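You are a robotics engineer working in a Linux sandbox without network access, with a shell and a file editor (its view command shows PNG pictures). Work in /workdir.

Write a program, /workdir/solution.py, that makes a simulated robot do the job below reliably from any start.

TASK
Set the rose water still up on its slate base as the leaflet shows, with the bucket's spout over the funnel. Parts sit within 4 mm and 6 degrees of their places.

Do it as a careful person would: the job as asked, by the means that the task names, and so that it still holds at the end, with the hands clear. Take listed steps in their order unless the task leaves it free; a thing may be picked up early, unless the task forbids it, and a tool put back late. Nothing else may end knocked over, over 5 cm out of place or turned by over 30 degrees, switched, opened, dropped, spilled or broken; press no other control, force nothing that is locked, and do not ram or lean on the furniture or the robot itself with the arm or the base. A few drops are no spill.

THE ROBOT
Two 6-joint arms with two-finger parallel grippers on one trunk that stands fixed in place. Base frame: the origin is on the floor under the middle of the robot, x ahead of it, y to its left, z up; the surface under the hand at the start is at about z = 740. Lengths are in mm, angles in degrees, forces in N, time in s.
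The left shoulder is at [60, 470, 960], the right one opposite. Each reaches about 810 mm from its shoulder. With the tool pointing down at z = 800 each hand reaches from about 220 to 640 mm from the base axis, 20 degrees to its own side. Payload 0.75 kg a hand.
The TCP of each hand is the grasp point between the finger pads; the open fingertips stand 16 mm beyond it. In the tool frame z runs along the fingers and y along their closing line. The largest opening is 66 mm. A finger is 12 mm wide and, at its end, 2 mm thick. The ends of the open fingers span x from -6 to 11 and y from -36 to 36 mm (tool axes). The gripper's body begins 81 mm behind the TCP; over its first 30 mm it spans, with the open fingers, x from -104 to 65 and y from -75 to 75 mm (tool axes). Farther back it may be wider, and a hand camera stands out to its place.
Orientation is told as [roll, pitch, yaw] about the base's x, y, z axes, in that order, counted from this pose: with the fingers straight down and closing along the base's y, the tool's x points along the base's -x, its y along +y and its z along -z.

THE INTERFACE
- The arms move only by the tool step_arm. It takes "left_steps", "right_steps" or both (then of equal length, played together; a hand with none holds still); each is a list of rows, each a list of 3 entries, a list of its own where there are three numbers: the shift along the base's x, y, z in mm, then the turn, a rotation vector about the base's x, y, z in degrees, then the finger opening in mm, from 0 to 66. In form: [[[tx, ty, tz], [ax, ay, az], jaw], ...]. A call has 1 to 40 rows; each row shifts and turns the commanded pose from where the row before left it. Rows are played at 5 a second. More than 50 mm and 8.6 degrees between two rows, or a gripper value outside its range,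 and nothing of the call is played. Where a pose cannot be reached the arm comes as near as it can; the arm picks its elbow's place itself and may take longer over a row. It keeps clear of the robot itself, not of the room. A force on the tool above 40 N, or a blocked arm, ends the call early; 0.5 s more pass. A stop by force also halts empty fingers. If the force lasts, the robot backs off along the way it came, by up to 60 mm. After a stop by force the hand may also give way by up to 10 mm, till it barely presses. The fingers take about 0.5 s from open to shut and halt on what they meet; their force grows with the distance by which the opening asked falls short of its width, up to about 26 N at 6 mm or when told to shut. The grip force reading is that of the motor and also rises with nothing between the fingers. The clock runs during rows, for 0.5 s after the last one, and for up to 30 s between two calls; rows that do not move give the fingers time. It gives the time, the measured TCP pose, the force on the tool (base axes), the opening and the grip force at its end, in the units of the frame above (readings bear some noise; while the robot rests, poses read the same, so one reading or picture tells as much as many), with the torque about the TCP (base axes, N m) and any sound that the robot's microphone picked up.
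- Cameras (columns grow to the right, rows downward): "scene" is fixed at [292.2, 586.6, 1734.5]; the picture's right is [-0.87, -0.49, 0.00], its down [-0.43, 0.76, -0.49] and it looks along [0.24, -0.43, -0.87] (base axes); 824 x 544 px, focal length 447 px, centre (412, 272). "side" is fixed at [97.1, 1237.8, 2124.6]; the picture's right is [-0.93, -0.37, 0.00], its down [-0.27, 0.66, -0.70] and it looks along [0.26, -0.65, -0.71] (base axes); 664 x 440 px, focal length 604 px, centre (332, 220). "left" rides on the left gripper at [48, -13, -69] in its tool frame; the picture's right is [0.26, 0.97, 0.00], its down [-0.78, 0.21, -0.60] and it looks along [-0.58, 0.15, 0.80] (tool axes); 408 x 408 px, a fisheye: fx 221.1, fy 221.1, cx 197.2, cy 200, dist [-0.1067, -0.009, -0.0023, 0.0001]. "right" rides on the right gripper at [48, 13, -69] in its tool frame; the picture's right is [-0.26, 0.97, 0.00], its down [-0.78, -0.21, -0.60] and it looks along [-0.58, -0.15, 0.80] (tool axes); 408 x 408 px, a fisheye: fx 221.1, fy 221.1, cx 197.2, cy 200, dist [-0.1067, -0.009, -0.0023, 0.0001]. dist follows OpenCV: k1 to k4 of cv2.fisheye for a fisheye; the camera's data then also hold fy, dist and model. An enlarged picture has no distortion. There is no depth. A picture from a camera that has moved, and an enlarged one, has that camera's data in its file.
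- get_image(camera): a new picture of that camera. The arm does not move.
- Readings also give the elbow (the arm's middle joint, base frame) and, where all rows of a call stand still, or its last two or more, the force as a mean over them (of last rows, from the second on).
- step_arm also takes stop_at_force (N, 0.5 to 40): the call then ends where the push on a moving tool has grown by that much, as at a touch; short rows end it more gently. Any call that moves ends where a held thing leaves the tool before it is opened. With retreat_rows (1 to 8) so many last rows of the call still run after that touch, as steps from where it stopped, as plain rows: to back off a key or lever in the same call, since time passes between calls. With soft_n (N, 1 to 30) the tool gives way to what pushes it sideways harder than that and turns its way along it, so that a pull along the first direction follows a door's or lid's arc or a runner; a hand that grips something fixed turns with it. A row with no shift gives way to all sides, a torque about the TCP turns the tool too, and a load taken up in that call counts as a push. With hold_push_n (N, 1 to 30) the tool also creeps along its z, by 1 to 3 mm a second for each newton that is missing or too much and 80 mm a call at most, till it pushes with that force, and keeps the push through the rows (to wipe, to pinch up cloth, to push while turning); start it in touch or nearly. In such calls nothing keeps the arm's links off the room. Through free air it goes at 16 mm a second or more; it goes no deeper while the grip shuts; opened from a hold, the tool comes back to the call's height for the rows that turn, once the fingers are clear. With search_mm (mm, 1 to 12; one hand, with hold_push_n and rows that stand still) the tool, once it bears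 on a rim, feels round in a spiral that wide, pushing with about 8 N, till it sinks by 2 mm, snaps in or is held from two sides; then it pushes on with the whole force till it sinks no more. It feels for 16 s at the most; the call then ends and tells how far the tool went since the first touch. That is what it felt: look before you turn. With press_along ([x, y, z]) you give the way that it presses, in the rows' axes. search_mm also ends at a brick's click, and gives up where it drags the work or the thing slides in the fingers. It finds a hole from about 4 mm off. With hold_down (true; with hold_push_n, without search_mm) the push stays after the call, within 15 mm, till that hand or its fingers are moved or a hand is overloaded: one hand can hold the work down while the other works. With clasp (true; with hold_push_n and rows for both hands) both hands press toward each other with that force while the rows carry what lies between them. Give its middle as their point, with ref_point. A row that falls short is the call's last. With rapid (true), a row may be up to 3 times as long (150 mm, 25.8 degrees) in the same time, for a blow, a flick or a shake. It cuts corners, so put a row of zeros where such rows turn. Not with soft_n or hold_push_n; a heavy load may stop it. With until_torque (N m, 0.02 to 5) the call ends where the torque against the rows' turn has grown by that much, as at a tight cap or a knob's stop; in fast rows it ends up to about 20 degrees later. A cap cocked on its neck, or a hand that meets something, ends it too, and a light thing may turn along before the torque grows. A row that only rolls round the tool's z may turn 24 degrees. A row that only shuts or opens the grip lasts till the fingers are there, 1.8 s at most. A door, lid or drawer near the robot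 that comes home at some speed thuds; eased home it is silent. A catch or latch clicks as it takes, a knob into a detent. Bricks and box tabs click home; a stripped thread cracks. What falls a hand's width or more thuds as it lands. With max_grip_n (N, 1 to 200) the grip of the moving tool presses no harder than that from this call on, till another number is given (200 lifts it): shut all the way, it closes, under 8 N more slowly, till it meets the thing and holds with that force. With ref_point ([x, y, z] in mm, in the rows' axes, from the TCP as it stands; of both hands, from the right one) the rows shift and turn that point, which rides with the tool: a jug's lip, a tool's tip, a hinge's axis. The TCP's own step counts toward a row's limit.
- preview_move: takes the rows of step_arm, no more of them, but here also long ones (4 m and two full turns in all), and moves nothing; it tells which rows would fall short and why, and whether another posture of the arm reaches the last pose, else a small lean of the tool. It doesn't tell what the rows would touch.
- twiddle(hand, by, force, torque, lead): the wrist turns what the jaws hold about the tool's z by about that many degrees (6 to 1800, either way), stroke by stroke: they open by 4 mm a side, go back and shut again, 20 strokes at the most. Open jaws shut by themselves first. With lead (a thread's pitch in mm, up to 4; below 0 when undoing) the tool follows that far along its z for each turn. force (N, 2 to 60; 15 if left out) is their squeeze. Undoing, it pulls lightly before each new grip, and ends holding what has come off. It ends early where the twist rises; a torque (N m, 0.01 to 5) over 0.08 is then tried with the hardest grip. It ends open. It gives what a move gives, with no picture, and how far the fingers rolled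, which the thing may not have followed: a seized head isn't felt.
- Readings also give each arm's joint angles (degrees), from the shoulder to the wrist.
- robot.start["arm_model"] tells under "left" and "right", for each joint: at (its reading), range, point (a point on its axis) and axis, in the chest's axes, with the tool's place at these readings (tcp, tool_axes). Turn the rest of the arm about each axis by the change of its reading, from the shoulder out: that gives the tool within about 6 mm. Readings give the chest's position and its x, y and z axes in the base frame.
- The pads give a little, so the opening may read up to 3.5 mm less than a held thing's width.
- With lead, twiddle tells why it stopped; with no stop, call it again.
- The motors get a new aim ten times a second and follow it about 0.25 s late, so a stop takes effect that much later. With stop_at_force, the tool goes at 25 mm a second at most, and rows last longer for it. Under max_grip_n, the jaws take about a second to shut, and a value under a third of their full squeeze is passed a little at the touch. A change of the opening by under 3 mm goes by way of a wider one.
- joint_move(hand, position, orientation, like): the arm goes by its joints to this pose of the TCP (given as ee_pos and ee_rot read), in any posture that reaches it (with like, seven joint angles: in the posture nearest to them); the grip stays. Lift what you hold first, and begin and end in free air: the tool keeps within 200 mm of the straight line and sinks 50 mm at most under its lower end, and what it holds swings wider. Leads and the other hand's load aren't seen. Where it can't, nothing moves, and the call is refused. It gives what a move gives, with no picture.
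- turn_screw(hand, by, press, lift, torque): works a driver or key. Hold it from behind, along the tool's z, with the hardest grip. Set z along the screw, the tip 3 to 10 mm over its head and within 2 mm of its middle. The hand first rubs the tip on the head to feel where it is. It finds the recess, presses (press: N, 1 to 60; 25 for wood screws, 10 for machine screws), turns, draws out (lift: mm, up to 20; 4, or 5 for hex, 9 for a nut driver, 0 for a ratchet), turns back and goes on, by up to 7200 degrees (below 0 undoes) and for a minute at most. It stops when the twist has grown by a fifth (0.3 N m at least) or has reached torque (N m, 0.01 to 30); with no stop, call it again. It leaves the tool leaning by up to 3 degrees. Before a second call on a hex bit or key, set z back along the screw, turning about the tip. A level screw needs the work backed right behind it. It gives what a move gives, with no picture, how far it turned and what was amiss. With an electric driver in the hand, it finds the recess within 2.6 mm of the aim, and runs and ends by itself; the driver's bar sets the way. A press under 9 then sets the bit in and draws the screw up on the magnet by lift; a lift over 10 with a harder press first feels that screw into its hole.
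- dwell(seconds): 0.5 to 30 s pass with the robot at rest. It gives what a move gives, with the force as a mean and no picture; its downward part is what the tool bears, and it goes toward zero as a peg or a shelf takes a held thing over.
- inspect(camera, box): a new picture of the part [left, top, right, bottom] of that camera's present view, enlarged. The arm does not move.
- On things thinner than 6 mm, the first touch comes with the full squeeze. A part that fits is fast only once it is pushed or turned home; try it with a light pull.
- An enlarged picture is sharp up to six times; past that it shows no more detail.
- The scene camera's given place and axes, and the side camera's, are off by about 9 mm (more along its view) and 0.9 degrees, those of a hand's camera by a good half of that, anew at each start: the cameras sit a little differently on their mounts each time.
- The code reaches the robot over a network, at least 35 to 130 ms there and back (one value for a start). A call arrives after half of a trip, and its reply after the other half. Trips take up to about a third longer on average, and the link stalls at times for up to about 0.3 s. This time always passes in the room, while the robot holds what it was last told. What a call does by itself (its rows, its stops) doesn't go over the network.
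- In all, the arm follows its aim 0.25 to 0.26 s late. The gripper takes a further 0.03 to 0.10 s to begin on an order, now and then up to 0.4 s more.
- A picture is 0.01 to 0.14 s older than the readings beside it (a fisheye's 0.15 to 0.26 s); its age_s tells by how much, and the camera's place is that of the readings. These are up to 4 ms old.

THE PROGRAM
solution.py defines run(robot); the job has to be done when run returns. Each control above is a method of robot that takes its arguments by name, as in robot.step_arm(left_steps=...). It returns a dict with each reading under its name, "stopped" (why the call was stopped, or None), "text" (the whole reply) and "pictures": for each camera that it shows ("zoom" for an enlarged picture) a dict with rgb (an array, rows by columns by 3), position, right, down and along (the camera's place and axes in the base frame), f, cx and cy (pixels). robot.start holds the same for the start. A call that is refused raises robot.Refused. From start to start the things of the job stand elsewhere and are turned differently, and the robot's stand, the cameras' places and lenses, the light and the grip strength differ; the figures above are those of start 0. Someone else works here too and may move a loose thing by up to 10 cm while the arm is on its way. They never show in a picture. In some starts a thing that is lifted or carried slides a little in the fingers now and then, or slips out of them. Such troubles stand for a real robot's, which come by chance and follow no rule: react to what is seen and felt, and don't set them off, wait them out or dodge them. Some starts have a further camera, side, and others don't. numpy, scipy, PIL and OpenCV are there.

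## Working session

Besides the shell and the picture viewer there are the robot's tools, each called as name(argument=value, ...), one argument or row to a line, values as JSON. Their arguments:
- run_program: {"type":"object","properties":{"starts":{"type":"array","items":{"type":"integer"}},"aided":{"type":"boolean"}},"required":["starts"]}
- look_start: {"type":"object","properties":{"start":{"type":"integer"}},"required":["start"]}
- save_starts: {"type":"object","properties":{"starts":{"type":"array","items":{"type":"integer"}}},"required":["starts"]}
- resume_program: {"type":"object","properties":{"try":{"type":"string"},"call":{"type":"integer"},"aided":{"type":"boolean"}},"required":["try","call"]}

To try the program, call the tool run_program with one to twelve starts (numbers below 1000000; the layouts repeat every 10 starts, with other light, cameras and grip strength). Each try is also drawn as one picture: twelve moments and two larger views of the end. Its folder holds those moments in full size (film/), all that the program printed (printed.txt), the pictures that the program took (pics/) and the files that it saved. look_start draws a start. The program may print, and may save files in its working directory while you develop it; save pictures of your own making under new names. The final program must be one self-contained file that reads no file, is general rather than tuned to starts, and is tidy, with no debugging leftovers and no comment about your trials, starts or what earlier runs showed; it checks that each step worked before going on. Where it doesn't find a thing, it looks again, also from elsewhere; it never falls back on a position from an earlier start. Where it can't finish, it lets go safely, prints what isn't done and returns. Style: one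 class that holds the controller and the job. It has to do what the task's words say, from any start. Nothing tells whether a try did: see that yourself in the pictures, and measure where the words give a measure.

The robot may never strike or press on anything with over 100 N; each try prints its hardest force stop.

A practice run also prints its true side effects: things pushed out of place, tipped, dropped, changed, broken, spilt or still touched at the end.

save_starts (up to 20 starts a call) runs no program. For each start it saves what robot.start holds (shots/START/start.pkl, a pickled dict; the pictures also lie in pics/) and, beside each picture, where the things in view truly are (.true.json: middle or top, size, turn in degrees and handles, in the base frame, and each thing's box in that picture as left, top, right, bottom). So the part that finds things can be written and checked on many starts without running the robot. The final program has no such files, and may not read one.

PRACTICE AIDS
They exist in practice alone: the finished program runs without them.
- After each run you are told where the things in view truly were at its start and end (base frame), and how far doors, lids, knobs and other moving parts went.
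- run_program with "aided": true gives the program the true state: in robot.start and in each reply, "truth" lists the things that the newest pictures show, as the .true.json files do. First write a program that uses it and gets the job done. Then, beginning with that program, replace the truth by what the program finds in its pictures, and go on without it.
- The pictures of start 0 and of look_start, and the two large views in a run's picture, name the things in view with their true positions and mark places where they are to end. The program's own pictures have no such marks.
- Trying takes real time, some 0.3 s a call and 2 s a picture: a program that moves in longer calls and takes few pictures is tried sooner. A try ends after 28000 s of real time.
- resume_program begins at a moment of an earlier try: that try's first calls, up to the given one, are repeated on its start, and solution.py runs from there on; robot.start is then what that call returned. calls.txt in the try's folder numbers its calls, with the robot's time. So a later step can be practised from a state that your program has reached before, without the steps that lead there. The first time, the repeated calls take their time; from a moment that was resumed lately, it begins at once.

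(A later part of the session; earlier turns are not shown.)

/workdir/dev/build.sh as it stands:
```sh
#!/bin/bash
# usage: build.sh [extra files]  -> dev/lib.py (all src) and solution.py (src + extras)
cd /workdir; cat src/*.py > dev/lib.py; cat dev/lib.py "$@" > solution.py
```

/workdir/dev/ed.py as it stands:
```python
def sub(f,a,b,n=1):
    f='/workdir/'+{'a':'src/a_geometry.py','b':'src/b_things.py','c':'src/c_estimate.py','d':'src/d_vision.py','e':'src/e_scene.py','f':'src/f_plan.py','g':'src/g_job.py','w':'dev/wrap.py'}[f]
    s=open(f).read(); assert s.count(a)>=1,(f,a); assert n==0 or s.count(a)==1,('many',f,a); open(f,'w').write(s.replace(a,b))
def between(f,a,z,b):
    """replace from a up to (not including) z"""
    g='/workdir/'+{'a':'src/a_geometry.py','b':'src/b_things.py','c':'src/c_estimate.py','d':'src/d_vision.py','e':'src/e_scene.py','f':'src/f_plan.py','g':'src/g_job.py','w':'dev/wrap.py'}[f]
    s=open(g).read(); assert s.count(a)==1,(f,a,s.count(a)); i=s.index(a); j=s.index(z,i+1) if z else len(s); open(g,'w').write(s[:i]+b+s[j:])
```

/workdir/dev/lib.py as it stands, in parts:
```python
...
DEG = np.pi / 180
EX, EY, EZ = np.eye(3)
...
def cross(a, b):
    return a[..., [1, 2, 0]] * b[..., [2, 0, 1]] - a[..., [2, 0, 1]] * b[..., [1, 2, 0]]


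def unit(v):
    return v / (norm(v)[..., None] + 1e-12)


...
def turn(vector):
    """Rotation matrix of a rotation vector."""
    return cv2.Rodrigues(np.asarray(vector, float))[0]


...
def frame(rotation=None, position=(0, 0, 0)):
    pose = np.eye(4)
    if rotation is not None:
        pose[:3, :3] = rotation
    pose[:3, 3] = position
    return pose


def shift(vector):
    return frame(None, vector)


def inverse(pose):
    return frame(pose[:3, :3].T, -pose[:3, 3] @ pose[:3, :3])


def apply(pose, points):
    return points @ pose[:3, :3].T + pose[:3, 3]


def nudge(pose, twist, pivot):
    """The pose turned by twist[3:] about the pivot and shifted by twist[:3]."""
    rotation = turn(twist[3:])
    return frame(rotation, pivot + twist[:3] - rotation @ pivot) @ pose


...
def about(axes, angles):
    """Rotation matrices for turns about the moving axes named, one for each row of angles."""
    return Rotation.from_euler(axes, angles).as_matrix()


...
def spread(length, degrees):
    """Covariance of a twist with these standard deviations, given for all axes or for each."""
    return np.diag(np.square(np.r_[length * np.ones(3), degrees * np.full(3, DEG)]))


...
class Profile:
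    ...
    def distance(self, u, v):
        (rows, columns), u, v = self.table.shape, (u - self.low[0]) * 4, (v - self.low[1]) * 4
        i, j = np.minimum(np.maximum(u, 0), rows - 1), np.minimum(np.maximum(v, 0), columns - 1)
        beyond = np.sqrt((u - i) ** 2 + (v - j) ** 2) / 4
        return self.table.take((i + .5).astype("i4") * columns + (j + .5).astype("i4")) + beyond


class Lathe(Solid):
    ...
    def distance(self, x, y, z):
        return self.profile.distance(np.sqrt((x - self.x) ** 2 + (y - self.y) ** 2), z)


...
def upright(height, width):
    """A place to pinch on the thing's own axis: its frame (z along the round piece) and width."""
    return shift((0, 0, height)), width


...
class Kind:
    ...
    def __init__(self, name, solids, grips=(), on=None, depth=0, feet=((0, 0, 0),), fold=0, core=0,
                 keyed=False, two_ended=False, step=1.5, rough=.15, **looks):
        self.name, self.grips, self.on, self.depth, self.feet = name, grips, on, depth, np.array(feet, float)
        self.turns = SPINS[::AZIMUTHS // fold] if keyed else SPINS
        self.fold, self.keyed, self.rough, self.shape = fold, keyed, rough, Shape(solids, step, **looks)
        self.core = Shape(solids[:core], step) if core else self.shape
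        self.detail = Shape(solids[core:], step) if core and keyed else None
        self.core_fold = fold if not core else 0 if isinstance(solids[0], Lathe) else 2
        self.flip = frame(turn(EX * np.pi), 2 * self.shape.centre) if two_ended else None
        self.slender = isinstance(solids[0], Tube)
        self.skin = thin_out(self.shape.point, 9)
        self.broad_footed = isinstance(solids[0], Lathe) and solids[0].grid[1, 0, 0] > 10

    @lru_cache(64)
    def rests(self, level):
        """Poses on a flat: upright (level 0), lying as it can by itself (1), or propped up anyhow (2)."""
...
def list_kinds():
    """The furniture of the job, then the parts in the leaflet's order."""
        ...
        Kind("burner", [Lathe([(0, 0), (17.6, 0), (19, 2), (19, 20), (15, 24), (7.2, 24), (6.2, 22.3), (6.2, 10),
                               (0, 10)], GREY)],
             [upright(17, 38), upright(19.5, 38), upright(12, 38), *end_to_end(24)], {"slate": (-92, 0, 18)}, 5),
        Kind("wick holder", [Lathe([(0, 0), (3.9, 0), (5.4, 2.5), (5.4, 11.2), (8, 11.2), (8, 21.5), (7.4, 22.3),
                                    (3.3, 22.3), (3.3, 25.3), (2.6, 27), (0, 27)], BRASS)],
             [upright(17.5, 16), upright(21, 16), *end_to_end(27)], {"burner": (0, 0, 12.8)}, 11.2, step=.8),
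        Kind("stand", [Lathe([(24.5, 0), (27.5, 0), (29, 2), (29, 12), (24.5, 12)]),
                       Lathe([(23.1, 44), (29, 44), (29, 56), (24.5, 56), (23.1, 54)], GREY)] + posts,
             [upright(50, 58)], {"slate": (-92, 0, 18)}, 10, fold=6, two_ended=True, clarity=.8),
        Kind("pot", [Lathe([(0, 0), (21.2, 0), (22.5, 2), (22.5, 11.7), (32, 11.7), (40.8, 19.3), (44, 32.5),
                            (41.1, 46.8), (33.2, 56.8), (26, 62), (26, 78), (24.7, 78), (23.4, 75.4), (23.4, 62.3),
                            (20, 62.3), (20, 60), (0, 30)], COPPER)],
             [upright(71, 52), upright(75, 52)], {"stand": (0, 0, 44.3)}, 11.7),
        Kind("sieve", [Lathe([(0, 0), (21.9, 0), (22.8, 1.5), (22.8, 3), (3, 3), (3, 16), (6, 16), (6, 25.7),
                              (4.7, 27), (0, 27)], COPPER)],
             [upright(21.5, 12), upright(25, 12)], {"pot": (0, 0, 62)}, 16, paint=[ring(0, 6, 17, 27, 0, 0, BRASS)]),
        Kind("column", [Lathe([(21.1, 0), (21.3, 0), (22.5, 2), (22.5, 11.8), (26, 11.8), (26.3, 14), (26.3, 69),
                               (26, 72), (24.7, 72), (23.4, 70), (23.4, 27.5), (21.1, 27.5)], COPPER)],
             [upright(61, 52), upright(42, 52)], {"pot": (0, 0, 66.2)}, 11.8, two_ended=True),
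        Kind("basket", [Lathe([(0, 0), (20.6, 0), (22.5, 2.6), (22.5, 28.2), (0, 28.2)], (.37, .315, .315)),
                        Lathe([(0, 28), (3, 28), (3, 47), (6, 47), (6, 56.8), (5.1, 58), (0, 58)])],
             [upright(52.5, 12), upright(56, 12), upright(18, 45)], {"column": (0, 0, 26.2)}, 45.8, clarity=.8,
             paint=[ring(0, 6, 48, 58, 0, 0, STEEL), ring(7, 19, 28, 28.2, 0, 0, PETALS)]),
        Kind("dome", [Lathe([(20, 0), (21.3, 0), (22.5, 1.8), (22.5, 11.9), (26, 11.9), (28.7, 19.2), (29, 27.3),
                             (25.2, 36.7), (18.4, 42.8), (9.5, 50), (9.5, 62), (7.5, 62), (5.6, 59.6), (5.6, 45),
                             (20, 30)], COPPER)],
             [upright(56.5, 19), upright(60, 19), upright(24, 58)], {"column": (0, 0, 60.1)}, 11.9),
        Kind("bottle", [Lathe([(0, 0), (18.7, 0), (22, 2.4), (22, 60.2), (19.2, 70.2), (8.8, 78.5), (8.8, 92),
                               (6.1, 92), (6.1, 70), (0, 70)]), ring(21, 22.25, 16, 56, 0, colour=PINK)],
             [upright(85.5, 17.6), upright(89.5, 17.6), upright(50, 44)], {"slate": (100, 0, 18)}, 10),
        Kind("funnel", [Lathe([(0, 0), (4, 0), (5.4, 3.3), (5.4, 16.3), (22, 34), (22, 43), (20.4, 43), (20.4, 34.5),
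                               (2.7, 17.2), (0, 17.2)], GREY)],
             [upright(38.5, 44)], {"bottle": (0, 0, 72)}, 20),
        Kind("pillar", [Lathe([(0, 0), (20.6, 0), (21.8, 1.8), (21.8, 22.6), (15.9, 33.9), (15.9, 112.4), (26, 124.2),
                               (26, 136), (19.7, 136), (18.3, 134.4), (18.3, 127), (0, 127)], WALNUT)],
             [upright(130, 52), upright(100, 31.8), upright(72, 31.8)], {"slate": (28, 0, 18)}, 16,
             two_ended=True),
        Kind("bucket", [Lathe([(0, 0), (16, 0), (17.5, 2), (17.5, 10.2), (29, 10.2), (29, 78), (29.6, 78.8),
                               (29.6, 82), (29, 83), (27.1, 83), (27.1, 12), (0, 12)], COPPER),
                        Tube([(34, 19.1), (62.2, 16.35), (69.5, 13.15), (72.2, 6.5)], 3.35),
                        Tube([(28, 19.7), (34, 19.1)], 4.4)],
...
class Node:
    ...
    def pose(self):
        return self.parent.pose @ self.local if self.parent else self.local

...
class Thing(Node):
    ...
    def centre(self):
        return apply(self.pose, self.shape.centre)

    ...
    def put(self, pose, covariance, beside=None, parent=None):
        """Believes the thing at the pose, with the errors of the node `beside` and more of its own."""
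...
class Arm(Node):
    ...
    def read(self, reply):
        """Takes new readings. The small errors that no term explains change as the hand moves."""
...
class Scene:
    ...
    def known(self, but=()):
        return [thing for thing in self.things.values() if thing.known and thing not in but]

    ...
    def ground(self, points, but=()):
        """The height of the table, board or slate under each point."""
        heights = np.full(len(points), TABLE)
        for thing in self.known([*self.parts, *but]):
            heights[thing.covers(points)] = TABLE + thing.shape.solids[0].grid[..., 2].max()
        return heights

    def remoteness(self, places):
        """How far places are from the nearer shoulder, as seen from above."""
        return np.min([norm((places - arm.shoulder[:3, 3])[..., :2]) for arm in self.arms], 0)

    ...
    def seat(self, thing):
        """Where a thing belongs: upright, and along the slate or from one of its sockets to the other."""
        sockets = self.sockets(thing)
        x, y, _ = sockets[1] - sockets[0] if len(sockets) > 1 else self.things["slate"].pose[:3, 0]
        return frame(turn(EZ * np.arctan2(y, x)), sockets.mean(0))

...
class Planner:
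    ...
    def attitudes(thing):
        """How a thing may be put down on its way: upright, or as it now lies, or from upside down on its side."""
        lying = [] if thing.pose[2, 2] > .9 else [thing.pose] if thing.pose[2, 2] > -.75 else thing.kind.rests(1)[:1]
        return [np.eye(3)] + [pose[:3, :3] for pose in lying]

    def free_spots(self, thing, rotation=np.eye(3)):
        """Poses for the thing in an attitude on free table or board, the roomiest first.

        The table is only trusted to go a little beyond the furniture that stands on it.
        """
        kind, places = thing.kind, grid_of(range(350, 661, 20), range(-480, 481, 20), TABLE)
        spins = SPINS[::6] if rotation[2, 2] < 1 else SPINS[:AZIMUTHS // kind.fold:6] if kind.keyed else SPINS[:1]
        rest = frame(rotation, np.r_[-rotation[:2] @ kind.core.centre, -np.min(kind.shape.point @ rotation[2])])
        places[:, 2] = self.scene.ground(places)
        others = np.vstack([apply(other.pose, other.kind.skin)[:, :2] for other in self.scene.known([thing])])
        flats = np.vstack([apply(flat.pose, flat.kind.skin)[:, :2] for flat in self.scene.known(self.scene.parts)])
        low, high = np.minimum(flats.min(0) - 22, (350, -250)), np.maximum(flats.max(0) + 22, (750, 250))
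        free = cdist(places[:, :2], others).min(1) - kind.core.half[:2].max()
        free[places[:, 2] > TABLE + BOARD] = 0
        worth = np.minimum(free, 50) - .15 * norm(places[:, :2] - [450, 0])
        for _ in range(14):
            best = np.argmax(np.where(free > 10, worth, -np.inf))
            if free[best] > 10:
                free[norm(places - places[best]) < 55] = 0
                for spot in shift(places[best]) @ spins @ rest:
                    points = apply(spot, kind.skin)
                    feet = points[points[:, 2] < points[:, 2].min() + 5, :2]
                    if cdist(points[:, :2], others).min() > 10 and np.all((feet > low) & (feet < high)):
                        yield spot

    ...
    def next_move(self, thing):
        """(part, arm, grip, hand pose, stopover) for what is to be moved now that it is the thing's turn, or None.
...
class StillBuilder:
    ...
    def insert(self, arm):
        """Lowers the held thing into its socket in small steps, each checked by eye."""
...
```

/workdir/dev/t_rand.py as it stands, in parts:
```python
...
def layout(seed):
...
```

View /workdir/view/a.png

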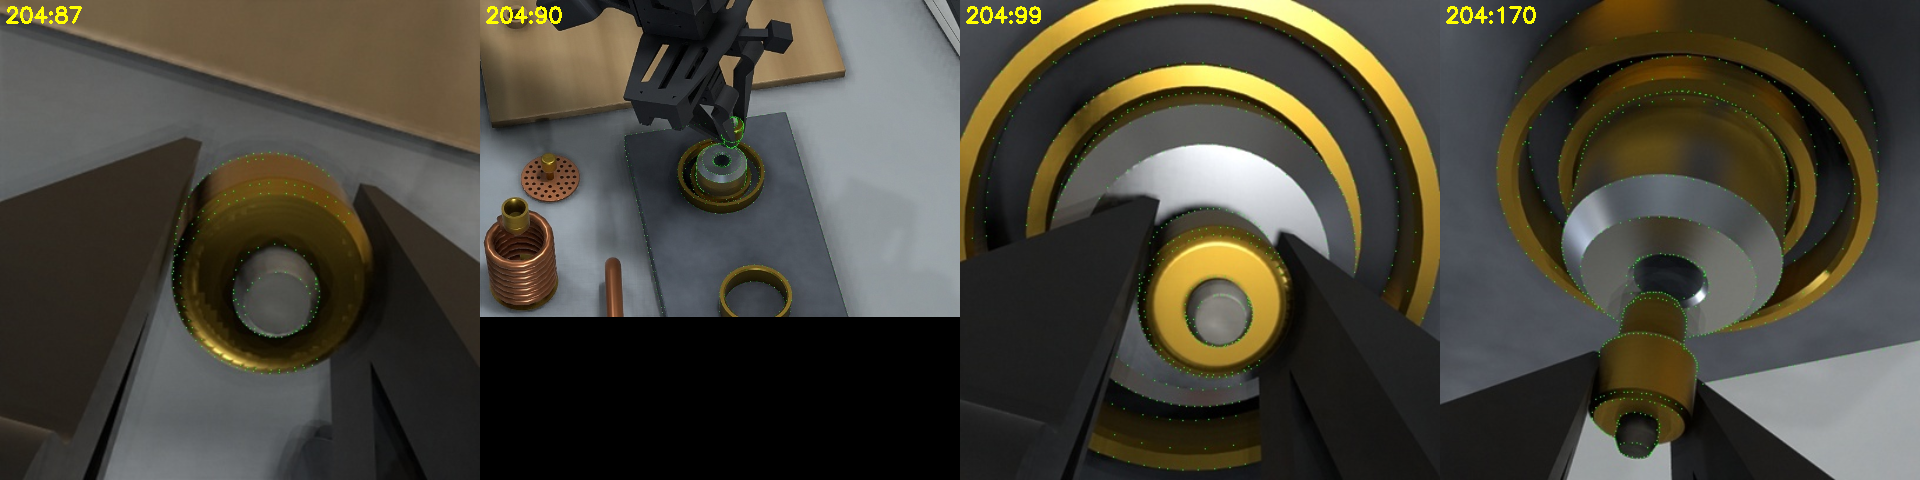

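```bash
cd /workdir/dev; cat t_rand.py; ls
```

```text
# t_rand.py first last : plans whole jobs on random layouts with perfect execution
from replay import *
import time
m,b,r=load('017_start80','burner'); globals().update({k:v for k,v in m.__dict__.items() if not k.startswith('__') and k not in('run','load')})
def layout(seed):
    g=np.random.default_rng(seed); u=m.Upk(open(f'/workdir/runs/017_start8{seed%10}/ck_burner.pkl','rb')); u.robot=None; d=u.load()[1]; sc,pl=d['scene'],d['planner']
    pl.open=set()
    for t in sc.things.values(): t.tried=[]
    for t in sc.parts: t.known=False
    sl=sc.things['slate']; base=sl.pose
    for _ in range(99):
        p=shift(np.r_[g.uniform(-20,20,2),0])@base@frame(turn(EZ*(g.uniform(-8,8)+180*g.integers(2))*DEG))
        rs=[min(norm(apply(p,EX*x)[:2]-[60,s*470]) for s in(1,-1)) for x in(-92,28,100)]
        if rs[0]<735 and rs[2]<780: sl.put(p,spread(1,1)); break
    for k in g.permutation(14):
        t=sc.parts[k]
        for _ in range(3000):
            xy=np.array([g.uniform(285,780),g.uniform(-170,600) if k<8 else g.uniform(-645,30)])
            if min(norm(xy-[60,s*470]) for s in(1,-1))>735: continue
            rests=t.kind.rests(int(g.random()<.12 or False) * (t.name!='sieve')); rests=rests or t.kind.rests(0)
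            if t.name=='pipe': rests=[frame(about('ZX',[g.uniform(0,7),90*DEG]),(0,0,6))] if g.random()<.3 else rests
            p=shift(np.r_[xy,740])@frame(turn(EZ*g.uniform(0,7)))@rests[g.integers(len(rests))]
            P=apply(p,t.kind.skin); h=sc.ground(P)
            if h.max()>750 or P[:,0].min()<262: continue
            p=shift(EZ*(h.max()-740))@p; P=apply(p,t.kind.skin)
            if all(cdist(P[:,:2],apply(o.pose,o.kind.skin if 'board' not in o.name else o.kind.skin[o.kind.skin[:,2]>10])[:,:2]).min()>(24 if o.kind.on or o is sl else 10 if o.name=='leaflet' else 2) for o in sc.known()) and sc.things['leaflet'].shape.distance(apply(inverse(sc.things['leaflet'].pose),P)).min()>5 and not(abs(apply(inverse(sc.things['leaflet'].pose),P)[:,0]).min()<260 and apply(inverse(sc.things['leaflet'].pose),P)[:,1].max()>20): break
        t.put(p,spread(1,1))
    for a in sc.arms: a.joints=pl.rest_posture(a); a.absorb(np.zeros(18))
    return sc,pl
if __name__=='__main__':
  for seed in (range(int(sys.argv[1]),int(sys.argv[2])) if sys.argv[1]!='-' else map(int,sys.argv[2:])):
    sc,pl=layout(seed); out=[]; t0=time.time()
    for t in sc.parts:
        note=''; c=t.centre.round().astype(int); tilt=np.degrees(np.arccos(min(1,t.pose[2,2])))
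        for hop in range(7):
            p=pl.next_move(t)
            if p is None:
                note+='NONE'
                seat=[np.isfinite(pl.rate_goal(grips_for(t.kind,k),t,sc.seat(t),t.kind.depth+HOVER)).any() for k in(False,True)]
                note+='(seat)' if not any(seat) else ''
                break
            part,p=p[0],p[1:]; note+='<%s>'%part.name[:4] if part is not t else ''
            note+='t'*(p[1].rise>0)
            if p[3] is None: break
            note+='s' if p[3][2,2]>.9 else 'l'; part.put(p[3],spread(1,1))
        else: note+='LOOP'
        if note and note not in('s',): out.append('%s %s'%(t.name[:4],note)+(' %s t%.0f'%(c[:2],tilt) if note!=note.lower() else ''))
        t.put(sc.seat(t),spread(1,1)); t.seated=True
    sl=sc.things['slate'].pose
    print(seed,'%.0fs'%(time.time()-t0),sl[:2,3].astype(int),round(np.degrees(np.arctan2(sl[1,0],sl[0,0]))),', '.join(out),flush=True)
armfit.py
armfit2.py
boards.py
build.sh
bundle.py
cam_004_start0.pkl
cam_004_start10.pkl
cam_005_start20.pkl
camb_004_start0.pkl
camb_004_start10.pkl
camb_005_start20.pkl
camfit.py
check.py
closeups.py
conf.json
conf2.json
e1.py
e2.py
e3.py
e7.py
e8.py
e9.py
ed.py
ev.sh
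exp1.py
exp2.py
exp3.py
exp4.py
exp5.py
f_bucket.py
f_finger.py
f_finger2.py
f_mount.py
f_pipe.py
f_slate.py
f_slate2.py
final.py
fitprof.py
fitshape.py
fp2.py
geo0.py
grip_view.py
kin.py
lag.py
lag2.py
lag3.py
leaf.py
lg.sh
lib.py
mkdata.py
models0.py
mont.py
pm.py
prof0.py
replay.py
slips.py
t_b.py
t_cand.py
t_common.py
t_conf.py
t_crop.py
t_dark.py
t_disc.py
t_ends.py
t_env.py
t_fit.py
t_fric.py
t_fric2.py
t_fric3.py
t_fric4.py
t_furn.py
t_gap.py
t_haul.py
t_j.py
t_lamp.py
t_lay.py
t_leaf.py
t_leaf2.py
t_leaf3.py
t_lim.py
t_mem.py
t_miss.py
t_pipe1.py
t_pipe2.py
t_plan.py
t_prof.py
t_pw.py
t_r2.py
t_rand.py
t_rest.py
t_same.py
t_smoke.py
t_sp.py
t_spout.py
t_spout2.py
t_spout3.py
t_sunk.py
t_sv.py
t_uns.py
t_why.py
t_wk.py
tidy1.py
tri.py
v1.py
wrap.py
```

```bash
cd /workdir/dev; export OMP_NUM_THREADS=1 OPENBLAS_NUM_THREADS=1; cat > t_att.py <<'E'
# t_att.py names n : share of random places from which a part in each attitude gets home
import sys
from t_rand import *
names=sys.argv[1].split(','); N=int(sys.argv[2]); res={}
for seed in range(N):
    sc,pl=layout(seed); g=np.random.default_rng(seed)
    for t in sc.parts:
        if t.name in names or names==['all']:
            tilts=sorted({round(np.degrees(np.arccos(p[2,2]))) for p in t.kind.rests(1)})+[180]*(t.name not in('sieve','basket','wick holder','pipe','coil','bottle','dome'))
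            c=t.centre
            for tilt in tilts:
                R=about('ZX',[g.uniform(0,7),tilt*DEG]); p=frame(R,np.r_[c[:2]-R[:2]@t.shape.centre,0]); P=apply(p,t.kind.skin); p=shift(EZ*np.max(sc.ground(P)-P[:,2]))@p
                if any(o.shape.distance(apply(inverse(o.pose)@p,t.kind.skin)).min()<0 for o in sc.known([t]) if 'board' not in o.name): continue
                keep=[(o,o.pose) for o in sc.parts]; t.put(p,spread(1,1)); pl.open=set(sc.parts); note=''
                for hop in range(6):
                    mv=pl.next_move(t)
                    if mv is None: note+='X'; break
                    if mv[4] is None: note+='.'; break
                    note+='a' if mv[0] is not t else 's' if mv[4][2,2]>.9 else 'l'; mv[0].put(mv[4],spread(1,1))
                else: note+='LOOP'
                for o,q in keep: o.put(q,spread(1,1))
                res.setdefault((t.name,tilt),[]).append(note+('(%d)'%sc.remoteness(c) if note[-1]!='.' else ''))
        t.put(sc.seat(t),spread(1,1)); t.seated=True
for k,v in res.items(): print(k,' '.join(v))
E
time timeout 570 python t_att.py all 8
```

```text
real	9m30.016s
user	8m54.626s
sys	0m2.343s
```

```bash
cd /workdir/dev; export OMP_NUM_THREADS=1 OPENBLAS_NUM_THREADS=1; python - <<'E'
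import re
s=open('t_att.py').read()
s=s.replace("res.setdefault((t.name,tilt),[]).append(note+('(%d)'%sc.remoteness(c) if note[-1]!='.' else ''))","print(t.name.split()[0],tilt,note+('(%d)'%sc.remoteness(c) if note[-1]!='.' else ''),flush=True)").replace("for k,v in res.items(): print(k,' '.join(v))","")
open('t_att.py','w').write(s)
E
cat > att.sh <<'E'
awk '{a[$1" "$2]=a[$1" "$2]" "$3} END{for(k in a) print k,a[k]}' $1 | sort
E
timeout 560 python t_att.py all 8 > /tmp/att.txt; bash att.sh /tmp/att.txt
```

```text
basket 120  ls. ll. . ls. llllllLOOP(419) l. l. llllllLOOP(424)
bottle 90  . . . . . . . .
bucket 180  ls. X(507) X(625) X(730) l. l. X(698)
bucket 89  s. s. . . . . s.
burner 180  l. l. l. l. l. l. l. l.
burner 90  . s. l. s. l. . . s.
coil 91  . . . . . . .
column 180  l. l. l. l. l. l. l. l.
column 90  . . . l. . . . .
dome 122  . . . s. . X(728) . .
funnel 180  X(424) X(490) X(408) X(452) X(466) X(447) X(607) X(300)
funnel 62  . . . . . . . .
pillar 180  l. l. l. llllllLOOP(681) l. l. l.
pillar 88  . . llllllLOOP(681) . . . .
pipe 90  . . . . . . .
pot 116  . . . s. . . . .
pot 180  X(727) X(629) X(378) X(333) X(526) X(561) X(524) X(589)
pot 45  . . . s. . . . .
sieve 127  X(266) X(535) X(535) X(520) X(266) X(701) X(345) X(649)
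stand 180  X(253) X(730) l. X(544) l. X(419) X(474) X(514)
stand 90  . X(730) . . s. . . .
wick 90  . X(316) . l. s. . . .
```

```bash
cd /workdir; export OMP_NUM_THREADS=1 OPENBLAS_NUM_THREADS=1; python - <<'E'
import sys; sys.path.insert(0,'/workdir/dev')
from ed import *
sub('b','[upright(50, 58)], {"slate"','[upright(50, 58), upright(7, 58)], {"slate"')
sub('b','upright(75, 52)]','upright(75, 52), upright(4, 45)]')
sub('b','''upright(25, 12)], {"pot": (0, 0, 62)}, 16, paint''','''upright(25, 12), upright(2, 45.6)], {"pot": (0, 0, 62)}, 16,
             paint''')
sub('b','[upright(38.5, 44)]','[upright(38.5, 44), upright(8, 10.8)]')
E
dev/build.sh dev/wrap.py; cd dev; timeout 560 python t_att.py stand,pot,sieve,funnel 8 > /tmp/att.txt; bash att.sh /tmp/att.txt
```

```text
funnel 180  X(424) X(490) X(408) X(452) X(466) X(447) X(607) X(300)
funnel 62  . . . . . . . .
pot 116  X(727) l. . s. . l. . l.
pot 180  X(727) X(629) X(378) X(333) X(526) X(561) X(524) X(589)
pot 45  . . . s. . . . .
sieve 127  llllllLOOP(266) llllllLOOP(535) llllllLOOP(535) llllllLOOP(520) llllllLOOP(266) X(701) llllllLOOP(345) llllllLOOP(649)
stand 180  l. al. l. l. l. l. l. l.
stand 90  . a. . . s. . . .
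```

```bash
cd /workdir; export OMP_NUM_THREADS=1 OPENBLAS_NUM_THREADS=1; python - <<'E'
import sys; sys.path.insert(0,'/workdir/dev')
from ed import *
sub('b','''        self.broad_footed = isinstance(solids[0], Lathe) and solids[0].grid[1, 0, 0] > 10
''','''        foot = solids[0].grid[1, 0, 0] * isinstance(solids[0], Lathe)
        self.broad_footed, self.safe_lean = foot > 10, np.arctan2(foot, self.shape.centre[2]) - 12 * DEG
''')
between('f','''        """How a thing may be put down on its way''','''    def free_spots''','''        """How a thing may be put down on its way, the best first.

        That is upright; as it now lies, or from upside down on its side; or tilted so that it settles on its foot.
        """
        if thing.pose[2, 2] > .9:
            return [np.eye(3)]
        tilted = [turn(EX * thing.kind.safe_lean)] * int(thing.kind.safe_lean > 22 * DEG)
        return [np.eye(3), thing.pose[:3, :3] if thing.pose[2, 2] > -.75 else turn(EX * 90 * DEG), *tilted]

''')
E
dev/build.sh dev/wrap.py; cd dev; sed -i "s/'s' if mv\[4\]\[2,2\]>.9 else 'l'; mv\[0\].put(mv\[4\],spread(1,1))/'s' if mv[4][2,2]>.99 else 't' if abs(mv[4][2,2]-np.cos(t.kind.safe_lean))<1e-4 else 'l'; mv[0].put(settle(mv[0],mv[4]),spread(1,1))/" t_att.py; python - <<'E'
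s=open('t_att.py').read()
s=s.replace("for seed in range(N):","""def settle(t,p):
    a=np.arccos(min(1,p[2,2])); to=0 if a<t.kind.safe_lean+.01 else min([np.arccos(q[2,2]) for q in t.kind.rests(1)]+[0],key=lambda x:abs(x-a))
    if abs(to-a)<.05: return p
    p=nudge(p,np.r_[0,0,0,unit(cross(EZ,p[:3,2]))*(to-a)],apply(p,t.shape.centre)); P=apply(p,t.kind.skin); return shift(EZ*np.max(sc.ground(P)-P[:,2]))@p
for seed in range(N):""")
open('t_att.py','w').write(s)
E
python -c "
from lib import *
print([(k.name,round(k.safe_lean/DEG)) for k in list_kinds()])"; time timeout 560 python t_att.py basket,pot,sieve,funnel 8 > /tmp/att.txt; bash att.sh /tmp/att.txt
```

```text
[('slate', -12), ('boiler board', -12), ('cooler board', -12), ('leaflet', -12), ('burner', 44), ('wick holder', 4), ('stand', 32), ('pot', 17), ('sieve', 46), ('column', 19), ('basket', 23), ('dome', 22), ('bottle', 10), ('funnel', -1), ('pillar', 5), ('bucket', 9), ('coil', 15), ('pipe', -12)]
basket 120  t. t. t. t. t. ls. t. t.
funnel 180  l. l. l. l. l. l. l. l.
funnel 62  . . . . . . . .
pot 116  l. l. . s. . . . .
pot 180  l. l. l. l. l. l. l. l.
pot 45  . . . s. . . . .
sieve 127  t. t. t. t. t. lt. . lt.
real	4m12.824s
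user	4m4.164s
sys	0m0.794s
```

```bash
cd /workdir; ls; ls bak | tail -5; wc -l src/*.py; cat dev/conf.json; cat dev/build.sh; cat dev/final.py; cat dev/wrap.py
```

```text
__pycache__
bak
dev
pics
runs
shots
solution.py
src
start0
view
src_025
src_027
src_028
src_032
src_033
   316 src/a_geometry.py
   149 src/b_things.py
   292 src/c_estimate.py
   228 src/d_vision.py
   415 src/e_scene.py
   360 src/f_plan.py
   593 src/g_job.py
  2353 total
{"limit":3600}
#!/bin/bash
# usage: build.sh [extra files]  -> dev/lib.py (all src) and solution.py (src + extras)
cd /workdir; cat src/*.py > dev/lib.py; cat dev/lib.py "$@" > solution.py


def run(robot):
    StillBuilder(robot).run()


# ---- dev wrapper
import os, sys, types, pickle, time, json, glob, traceback
np.set_printoptions(precision=1, suppress=True, linewidth=200)
CONF = json.load(open('/workdir/dev/conf.json'))
START = int(os.getcwd().split('start')[-1])
LOG = open('log.txt', 'w', buffering=1)
T0 = time.time(); REC = open('rec.pkl', 'wb')
def log(*a): print('%4.0f/%3.0f' % (time.time() - T0, time.process_time()), *a, file=LOG)
KINDS = list_kinds(); list_kinds = lambda: KINDS
class Pk(pickle.Pickler):
    def persistent_id(s, o):
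        if isinstance(o, Kind): return ('k', KINDS.index(o))
        if isinstance(o, Shape): return ('s', [k.shape for k in KINDS].index(o))
        if isinstance(o, Spy): return ('r', 0)
class Upk(pickle.Unpickler):
    def persistent_load(s, p): return KINDS[p[1]] if p[0] == 'k' else KINDS[p[1]].shape if p[0] == 's' else s.robot
    def find_class(s, m, n): return globals()[n] if n in globals() and not m.startswith(('numpy', 'scipy')) else super().find_class(m, n)
class Spy:
    def __init__(s, r): s.r, s.start, s.Refused, s.n = r, r.start, r.Refused, 0
    def __getattr__(s, name):
        def call(**k):
            s.n += 1
            try: rep = getattr(s.r, name)(**k)
            except s.Refused as e: log('REFUSED', name, e); raise
            REC.write(pickle.dumps((s.n, name, k, {a: ({c: {x: y for x, y in p.items() if x != 'rgb'} for c, p in b.items()} if a == 'pictures' else b) for a, b in rep.items() if a != 'text'}))); REC.flush()
            if name in ('step_arm', 'joint_move'):
                h = k.get('hand') or ('left' if 'left_steps' in k else 'right'); rows = k.get(h + '_steps', [])
                log(f'#{s.n} {h[0]} rows {len(rows)} pos', np.array(rep[h + '_ee_pos']), 'F', np.array(rep[h + '_ft_force']), 'w', rep[h + '_grip_width'], rep['stopped'] or '', [l for l in rep.get('text', '').split('\n') if 'ound' in l or 'heard' in l] or '')
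            return rep
        return call
CUR = dict(pic=None, im=None, name='', line='')
def flush_pic():
    if CUR['im'] is not None: cv2.imwrite(f"ov/{CUR['name']}.jpg", CUR['im']); log('  ' + CUR['name'], CUR['line'])
    CUR.update(pic=None, im=None, line='')
def mark(pic, fit, ok):
    if CUR['pic'] is not pic:
        flush_pic(); CUR.update(pic=pic, im=pic.rgb[:, :, ::-1].copy(), name=pic.tag)
    if fit is not None and hasattr(fit, 'outline'):
        for a, b in fit.outline.pixels.astype(int):
            if 0 <= a < pic.size[0] and 0 <= b < pic.size[1]: CUR['im'][b, a] = (0, 255, 0) if ok else (0, 0, 255)
_track, _fingers, _near, _take, _surprise, LAST = Scene.track, Scene.find_fingers, fit_near, Scene.take_in, Filter.surprise, {}
def fit_near(*a):
    f = LAST['fit'] = _near(*a)
    if hasattr(f, 'pose'): f.outline = Outline(a[0], a[1], f.pose, a[4], 170)
    return f
def surprise(s, *a):
    x = _surprise(s, *a); LAST.setdefault('x', x); return x
def take_in(s, t, pic, fit):
    LAST.pop('x', 0); ok = _take(s, t, pic, fit); fit.surprise = LAST['x']
    if ok: t.quality = fit.quality
    return ok
Filter.surprise, Scene.take_in = surprise, take_in
def track(s, pic, t, *a):
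    LAST['fit'] = None; was = t.centre; ok = _track(s, pic, t, *a); f = LAST['fit']
    mark(pic, f, ok)
    if f is not None: CUR['line'] += ' | %s %s q%.2f s%.2f' % (t.name[:7], {True: '+', False: '-', None: '?'}[ok], f.quality, f.share) + (' x%.0f d%.1f' % (f.surprise, norm(t.centre - was)) if hasattr(f, 'surprise') else '')
    return ok
def fingers(s, pic, arm):
    ok = _fingers(s, pic, arm); f = LAST['fit']; mark(pic, f, ok); CUR['line'] += ' fingers q%.2f cam %s' % (f.quality, arm.camera.local[:3, 3]); return ok
Scene.track, Scene.find_fingers = track, fingers
def _init(s, text): Exception.__init__(s, text); flush_pic(); log('>> TROUBLE', text)
Trouble.__init__ = _init
_disc = Scene.discover
def discover(s, pics, things, level, bar):
    for t in _disc(s, pics, things, level, bar):
        text = f'found {t.name} L{level} {t.centre} tilt {np.degrees(np.arccos(t.pose[2, 2])):.0f} q{t.quality:.2f}'
        yield t
        flush_pic(); log('>>', text, '->', t.known, '%.2f' % t.quality)
Scene.discover = discover
def dkey(n):
    if 'board' in n: return n.replace(' parts', '')
    return next(k for k in ('slate', 'stand', 'pot', 'burner', 'wick holder', 'sieve', 'column', 'basket', 'dome', 'bottle', 'funnel', 'pillar', 'bucket', 'coil', 'pipe', '') if k in n)
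class Dev(StillBuilder):
    def trace(s, text): flush_pic(); log('>>', text)
    def photograph(s, name, box, patch=None):
        p = super().photograph(name, box, patch); p.tag = '%04d_%s' % (s.robot.n, name); return p
    def save(s, tag):
        with open(f'ck_{tag}.pkl', 'wb') as f: Pk(f).dump((s.robot.n, s.__dict__))
        s.trace(f'CHECKPOINT {tag} call {s.robot.n}')
    def report(s):
        tr = {dkey(t['name']): t for f in glob.glob(f'/workdir/shots/{START % 10}/pics/*.true.json') for t in json.load(open(f))['things']}; out = []
        for n, t in s.scene.things.items():
            if not t.known: out.append(n + ' MISSING'); continue
            if n not in tr: log(n, t.centre); continue
            P = apply(t.pose, t.shape.point); e = (P.min(0) + P.max(0)) / 2 - tr[n]['centre'] if tr[n]['tilt'] > 2 else t.centre - tr[n]['centre']
            tilt = np.degrees(np.arccos(t.pose[2, 2])); log(n, e, 'tilt %.0f/%.0f' % (tilt, tr[n]['tilt']))
            if norm(e) > 22 or abs(tilt - tr[n]['tilt']) > 6: out.append('%s %s t%.0f/%.0f' % (n, e, tilt, tr[n]['tilt']))
        print('survey %.0fs cpu %.0f' % (time.time() - T0, time.process_time()), out)
    def align(s, name):
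        s.trace('ALIGN ' + name); super().align(name)
    def survey(s):
        if not getattr(s, 'surveyed', False): super().survey(); s.surveyed = True; s.report()
        for n in CONF.get('force', {}).get(str(START % 10), []):
            t = s.scene.things[n]; was = t.centre; s.save('rake' + n[:4])
            try: s.review(s.scene.things['pipe']); s.look_closely(t); s.draw_near(t)
            except Trouble as e: print(e); s.recover()
            s.review(t); print('raked', n, was, t.centre - was, 'tilt %.0f pipe tilt %.0f' % tuple(np.degrees(np.arccos([t.pose[2, 2], s.scene.things['pipe'].pose[2, 2]]))))
        if START in CONF.get('ends', []):
            t = s.scene.things['wick holder']; s.look_closely(t); Dev.planned = t.pose.copy()
            spot, first = next(s.planner.stopovers(t, [g for g in grips_for(t.kind, True) if g.width == 27], t.pose[:3, :3]))
            try: s.pick(t, *first[1:]); s.set_down(first[1], spot); print('by ends', spot[:3, 3], t.centre, t.known)
            except Trouble as e: print(e); s.recover()
        if CONF.get('stop') == 'survey': raise Trouble('dev stop')
    def install(s, t):
        tag = t.name.split()[0]; k = s.__dict__.setdefault('cks', Counter()); k[tag] += 1
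        s.save(tag + (str(k[tag]) if k[tag] > 1 else ''))
        if t.name == CONF.get('stop') or time.time() - T0 > CONF.get('limit', 1e9): raise KeyError('dev stop')
        super().install(t)
    def look_at_seat(s, name, t, *a):
        seen = super().look_at_seat(name, t, *a); o = s.scene.offset(t, s.scene.seat(t)); w = sys._getframe(1).f_locals.get('wanted')
        s.trace(('check' if a else f'wanted {w:.1f}' if w is not None else 'far') + f' aside {o[0]:.1f} height {o[1]:.1f} lean {o[2] / DEG:.1f} seen {seen}'); return seen
    def check_still(s):
        super().check_still(); s.trace('STILL ' + ' '.join('%s %.1f/%.1f/%.1f' % (t.name[:4], *(np.array(s.scene.offset(t, s.scene.seat(t))) * [1, 1, 1 / DEG])) for t in s.scene.parts if t.seated))
    def pick(s, t, arm, grip, tool):
        s.trace(f'PICK {t.name} {arm.name} width {grip.width} tilt {grip.tilt / DEG:.0f} cost {grip.cost:.1f} at {t.centre} q {arm.solve(tool[None])[0] / DEG}')
        super().pick(t, arm, grip, tool)
        own = inverse(tool) @ s.planned; d = twist_between(own, t.local, apply(own, grip.site[:3, 3]))
        s.trace(f'in hand: shift {d[:3]} turn {d[3:] / DEG} width {arm.opening}')
_plan = Planner.next_move
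def plan(s, t):
    r = _plan(s, t); Dev.planned = r and r[0].pose.copy(); log('planned', t.name, 'NOTHING' if r is None else (r[0].name, None if r[4] is None else r[4][:3, 3])); return r
Planner.next_move = plan
_haul = Planner.haul
def haul(s, t, p):
    r = _haul(s, t, p); Dev.planned = p.pose.copy(); log('haul', t.name, t.centre, r and (r[0][:3, 3], r[0][:3, 0], r[0][:3, 2], r[1], r[2].name, None if r[5] is None else r[5][:3, 3])); return r
Planner.haul = haul
_ends = Scene.check_ends
def ends(s, pic, t, fit):
    was = t.pose; _ends(s, pic, t, fit); log('ends', t.name, 'q%.2f other %.2f' % (fit.quality, LAST['fit'].quality), 'FLIPPED' * int(was[:3, 2] @ t.pose[:3, 2] < 0)); LAST['fit'] = fit
Scene.check_ends = ends
def patch(b):
    b.planner.__dict__.setdefault('open', set()); b.scene.__dict__.setdefault('misses', Counter())
    for t in b.scene.things.values(): t.__dict__.setdefault('hints', []); t.__dict__.setdefault('tried', []); t.__dict__.setdefault('denials', []); t.__dict__.setdefault('evidence', Counter())
def run(robot):
    os.makedirs('ov', exist_ok=True); robot = Spy(robot)
    m = types.ModuleType(__name__); m.__dict__.update(globals()); sys.modules[__name__] = m
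    if CONF.get('resume'):
        u = Upk(open(CONF['resume'] if isinstance(CONF['resume'], str) else CONF['resume'][str(START)], 'rb')); u.robot = robot; robot.n, d = u.load(); b = Dev.__new__(Dev); b.__dict__ = d
        patch(b)
    else: b = Dev(robot); pickle.dump(robot.start, open('start.pkl', 'wb'))
    try: b.run()
    except Exception: traceback.print_exc(limit=-3)
    flush_pic(); print('end %.0fs cpu %.0f calls %d seated' % (time.time() - T0, time.process_time(), robot.n), sum(t.seated for t in b.scene.parts))
```

```bash
cd /workdir; diff -r bak/src_033 src | head -150
```

```text
diff -r bak/src_033/b_things.py src/b_things.py
49c49,50
<         self.broad_footed = isinstance(solids[0], Lathe) and solids[0].grid[1, 0, 0] > 10
---
>         foot = solids[0].grid[1, 0, 0] * isinstance(solids[0], Lathe)
>         self.broad_footed, self.safe_lean = foot > 10, np.arctan2(foot, self.shape.centre[2]) - 12 * DEG
104c105
<              [upright(50, 58)], {"slate": (-92, 0, 18)}, 10, fold=6, two_ended=True, clarity=.8),
---
>              [upright(50, 58), upright(7, 58)], {"slate": (-92, 0, 18)}, 10, fold=6, two_ended=True, clarity=.8),
108c109
<              [upright(71, 52), upright(75, 52)], {"stand": (0, 0, 44.3)}, 11.7),
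---
>              [upright(71, 52), upright(75, 52), upright(4, 45)], {"stand": (0, 0, 44.3)}, 11.7),
111c112,113
<              [upright(21.5, 12), upright(25, 12)], {"pot": (0, 0, 62)}, 16, paint=[ring(0, 6, 17, 27, 0, 0, BRASS)]),
---
>              [upright(21.5, 12), upright(25, 12), upright(2, 45.6)], {"pot": (0, 0, 62)}, 16,
>              paint=[ring(0, 6, 17, 27, 0, 0, BRASS)]),
128c130
<              [upright(38.5, 44)], {"bottle": (0, 0, 72)}, 20),
---
>              [upright(38.5, 44), upright(8, 10.8)], {"bottle": (0, 0, 72)}, 20),
diff -r bak/src_033/f_plan.py src/f_plan.py
141,143c141,148
<         """How a thing may be put down on its way: upright, or as it now lies, or from upside down on its side."""
<         lying = [] if thing.pose[2, 2] > .9 else [thing.pose] if thing.pose[2, 2] > -.75 else thing.kind.rests(1)[:1]
<         return [np.eye(3)] + [pose[:3, :3] for pose in lying]
---
>         """How a thing may be put down on its way, the best first.
> 
>         That is upright; as it now lies, or from upside down on its side; or tilted so that it settles on its foot.
>         """
>         if thing.pose[2, 2] > .9:
>             return [np.eye(3)]
>         tilted = [turn(EX * thing.kind.safe_lean)] * int(thing.kind.safe_lean > 22 * DEG)
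>         return [np.eye(3), thing.pose[:3, :3] if thing.pose[2, 2] > -.75 else turn(EX * 90 * DEG), *tilted]
```

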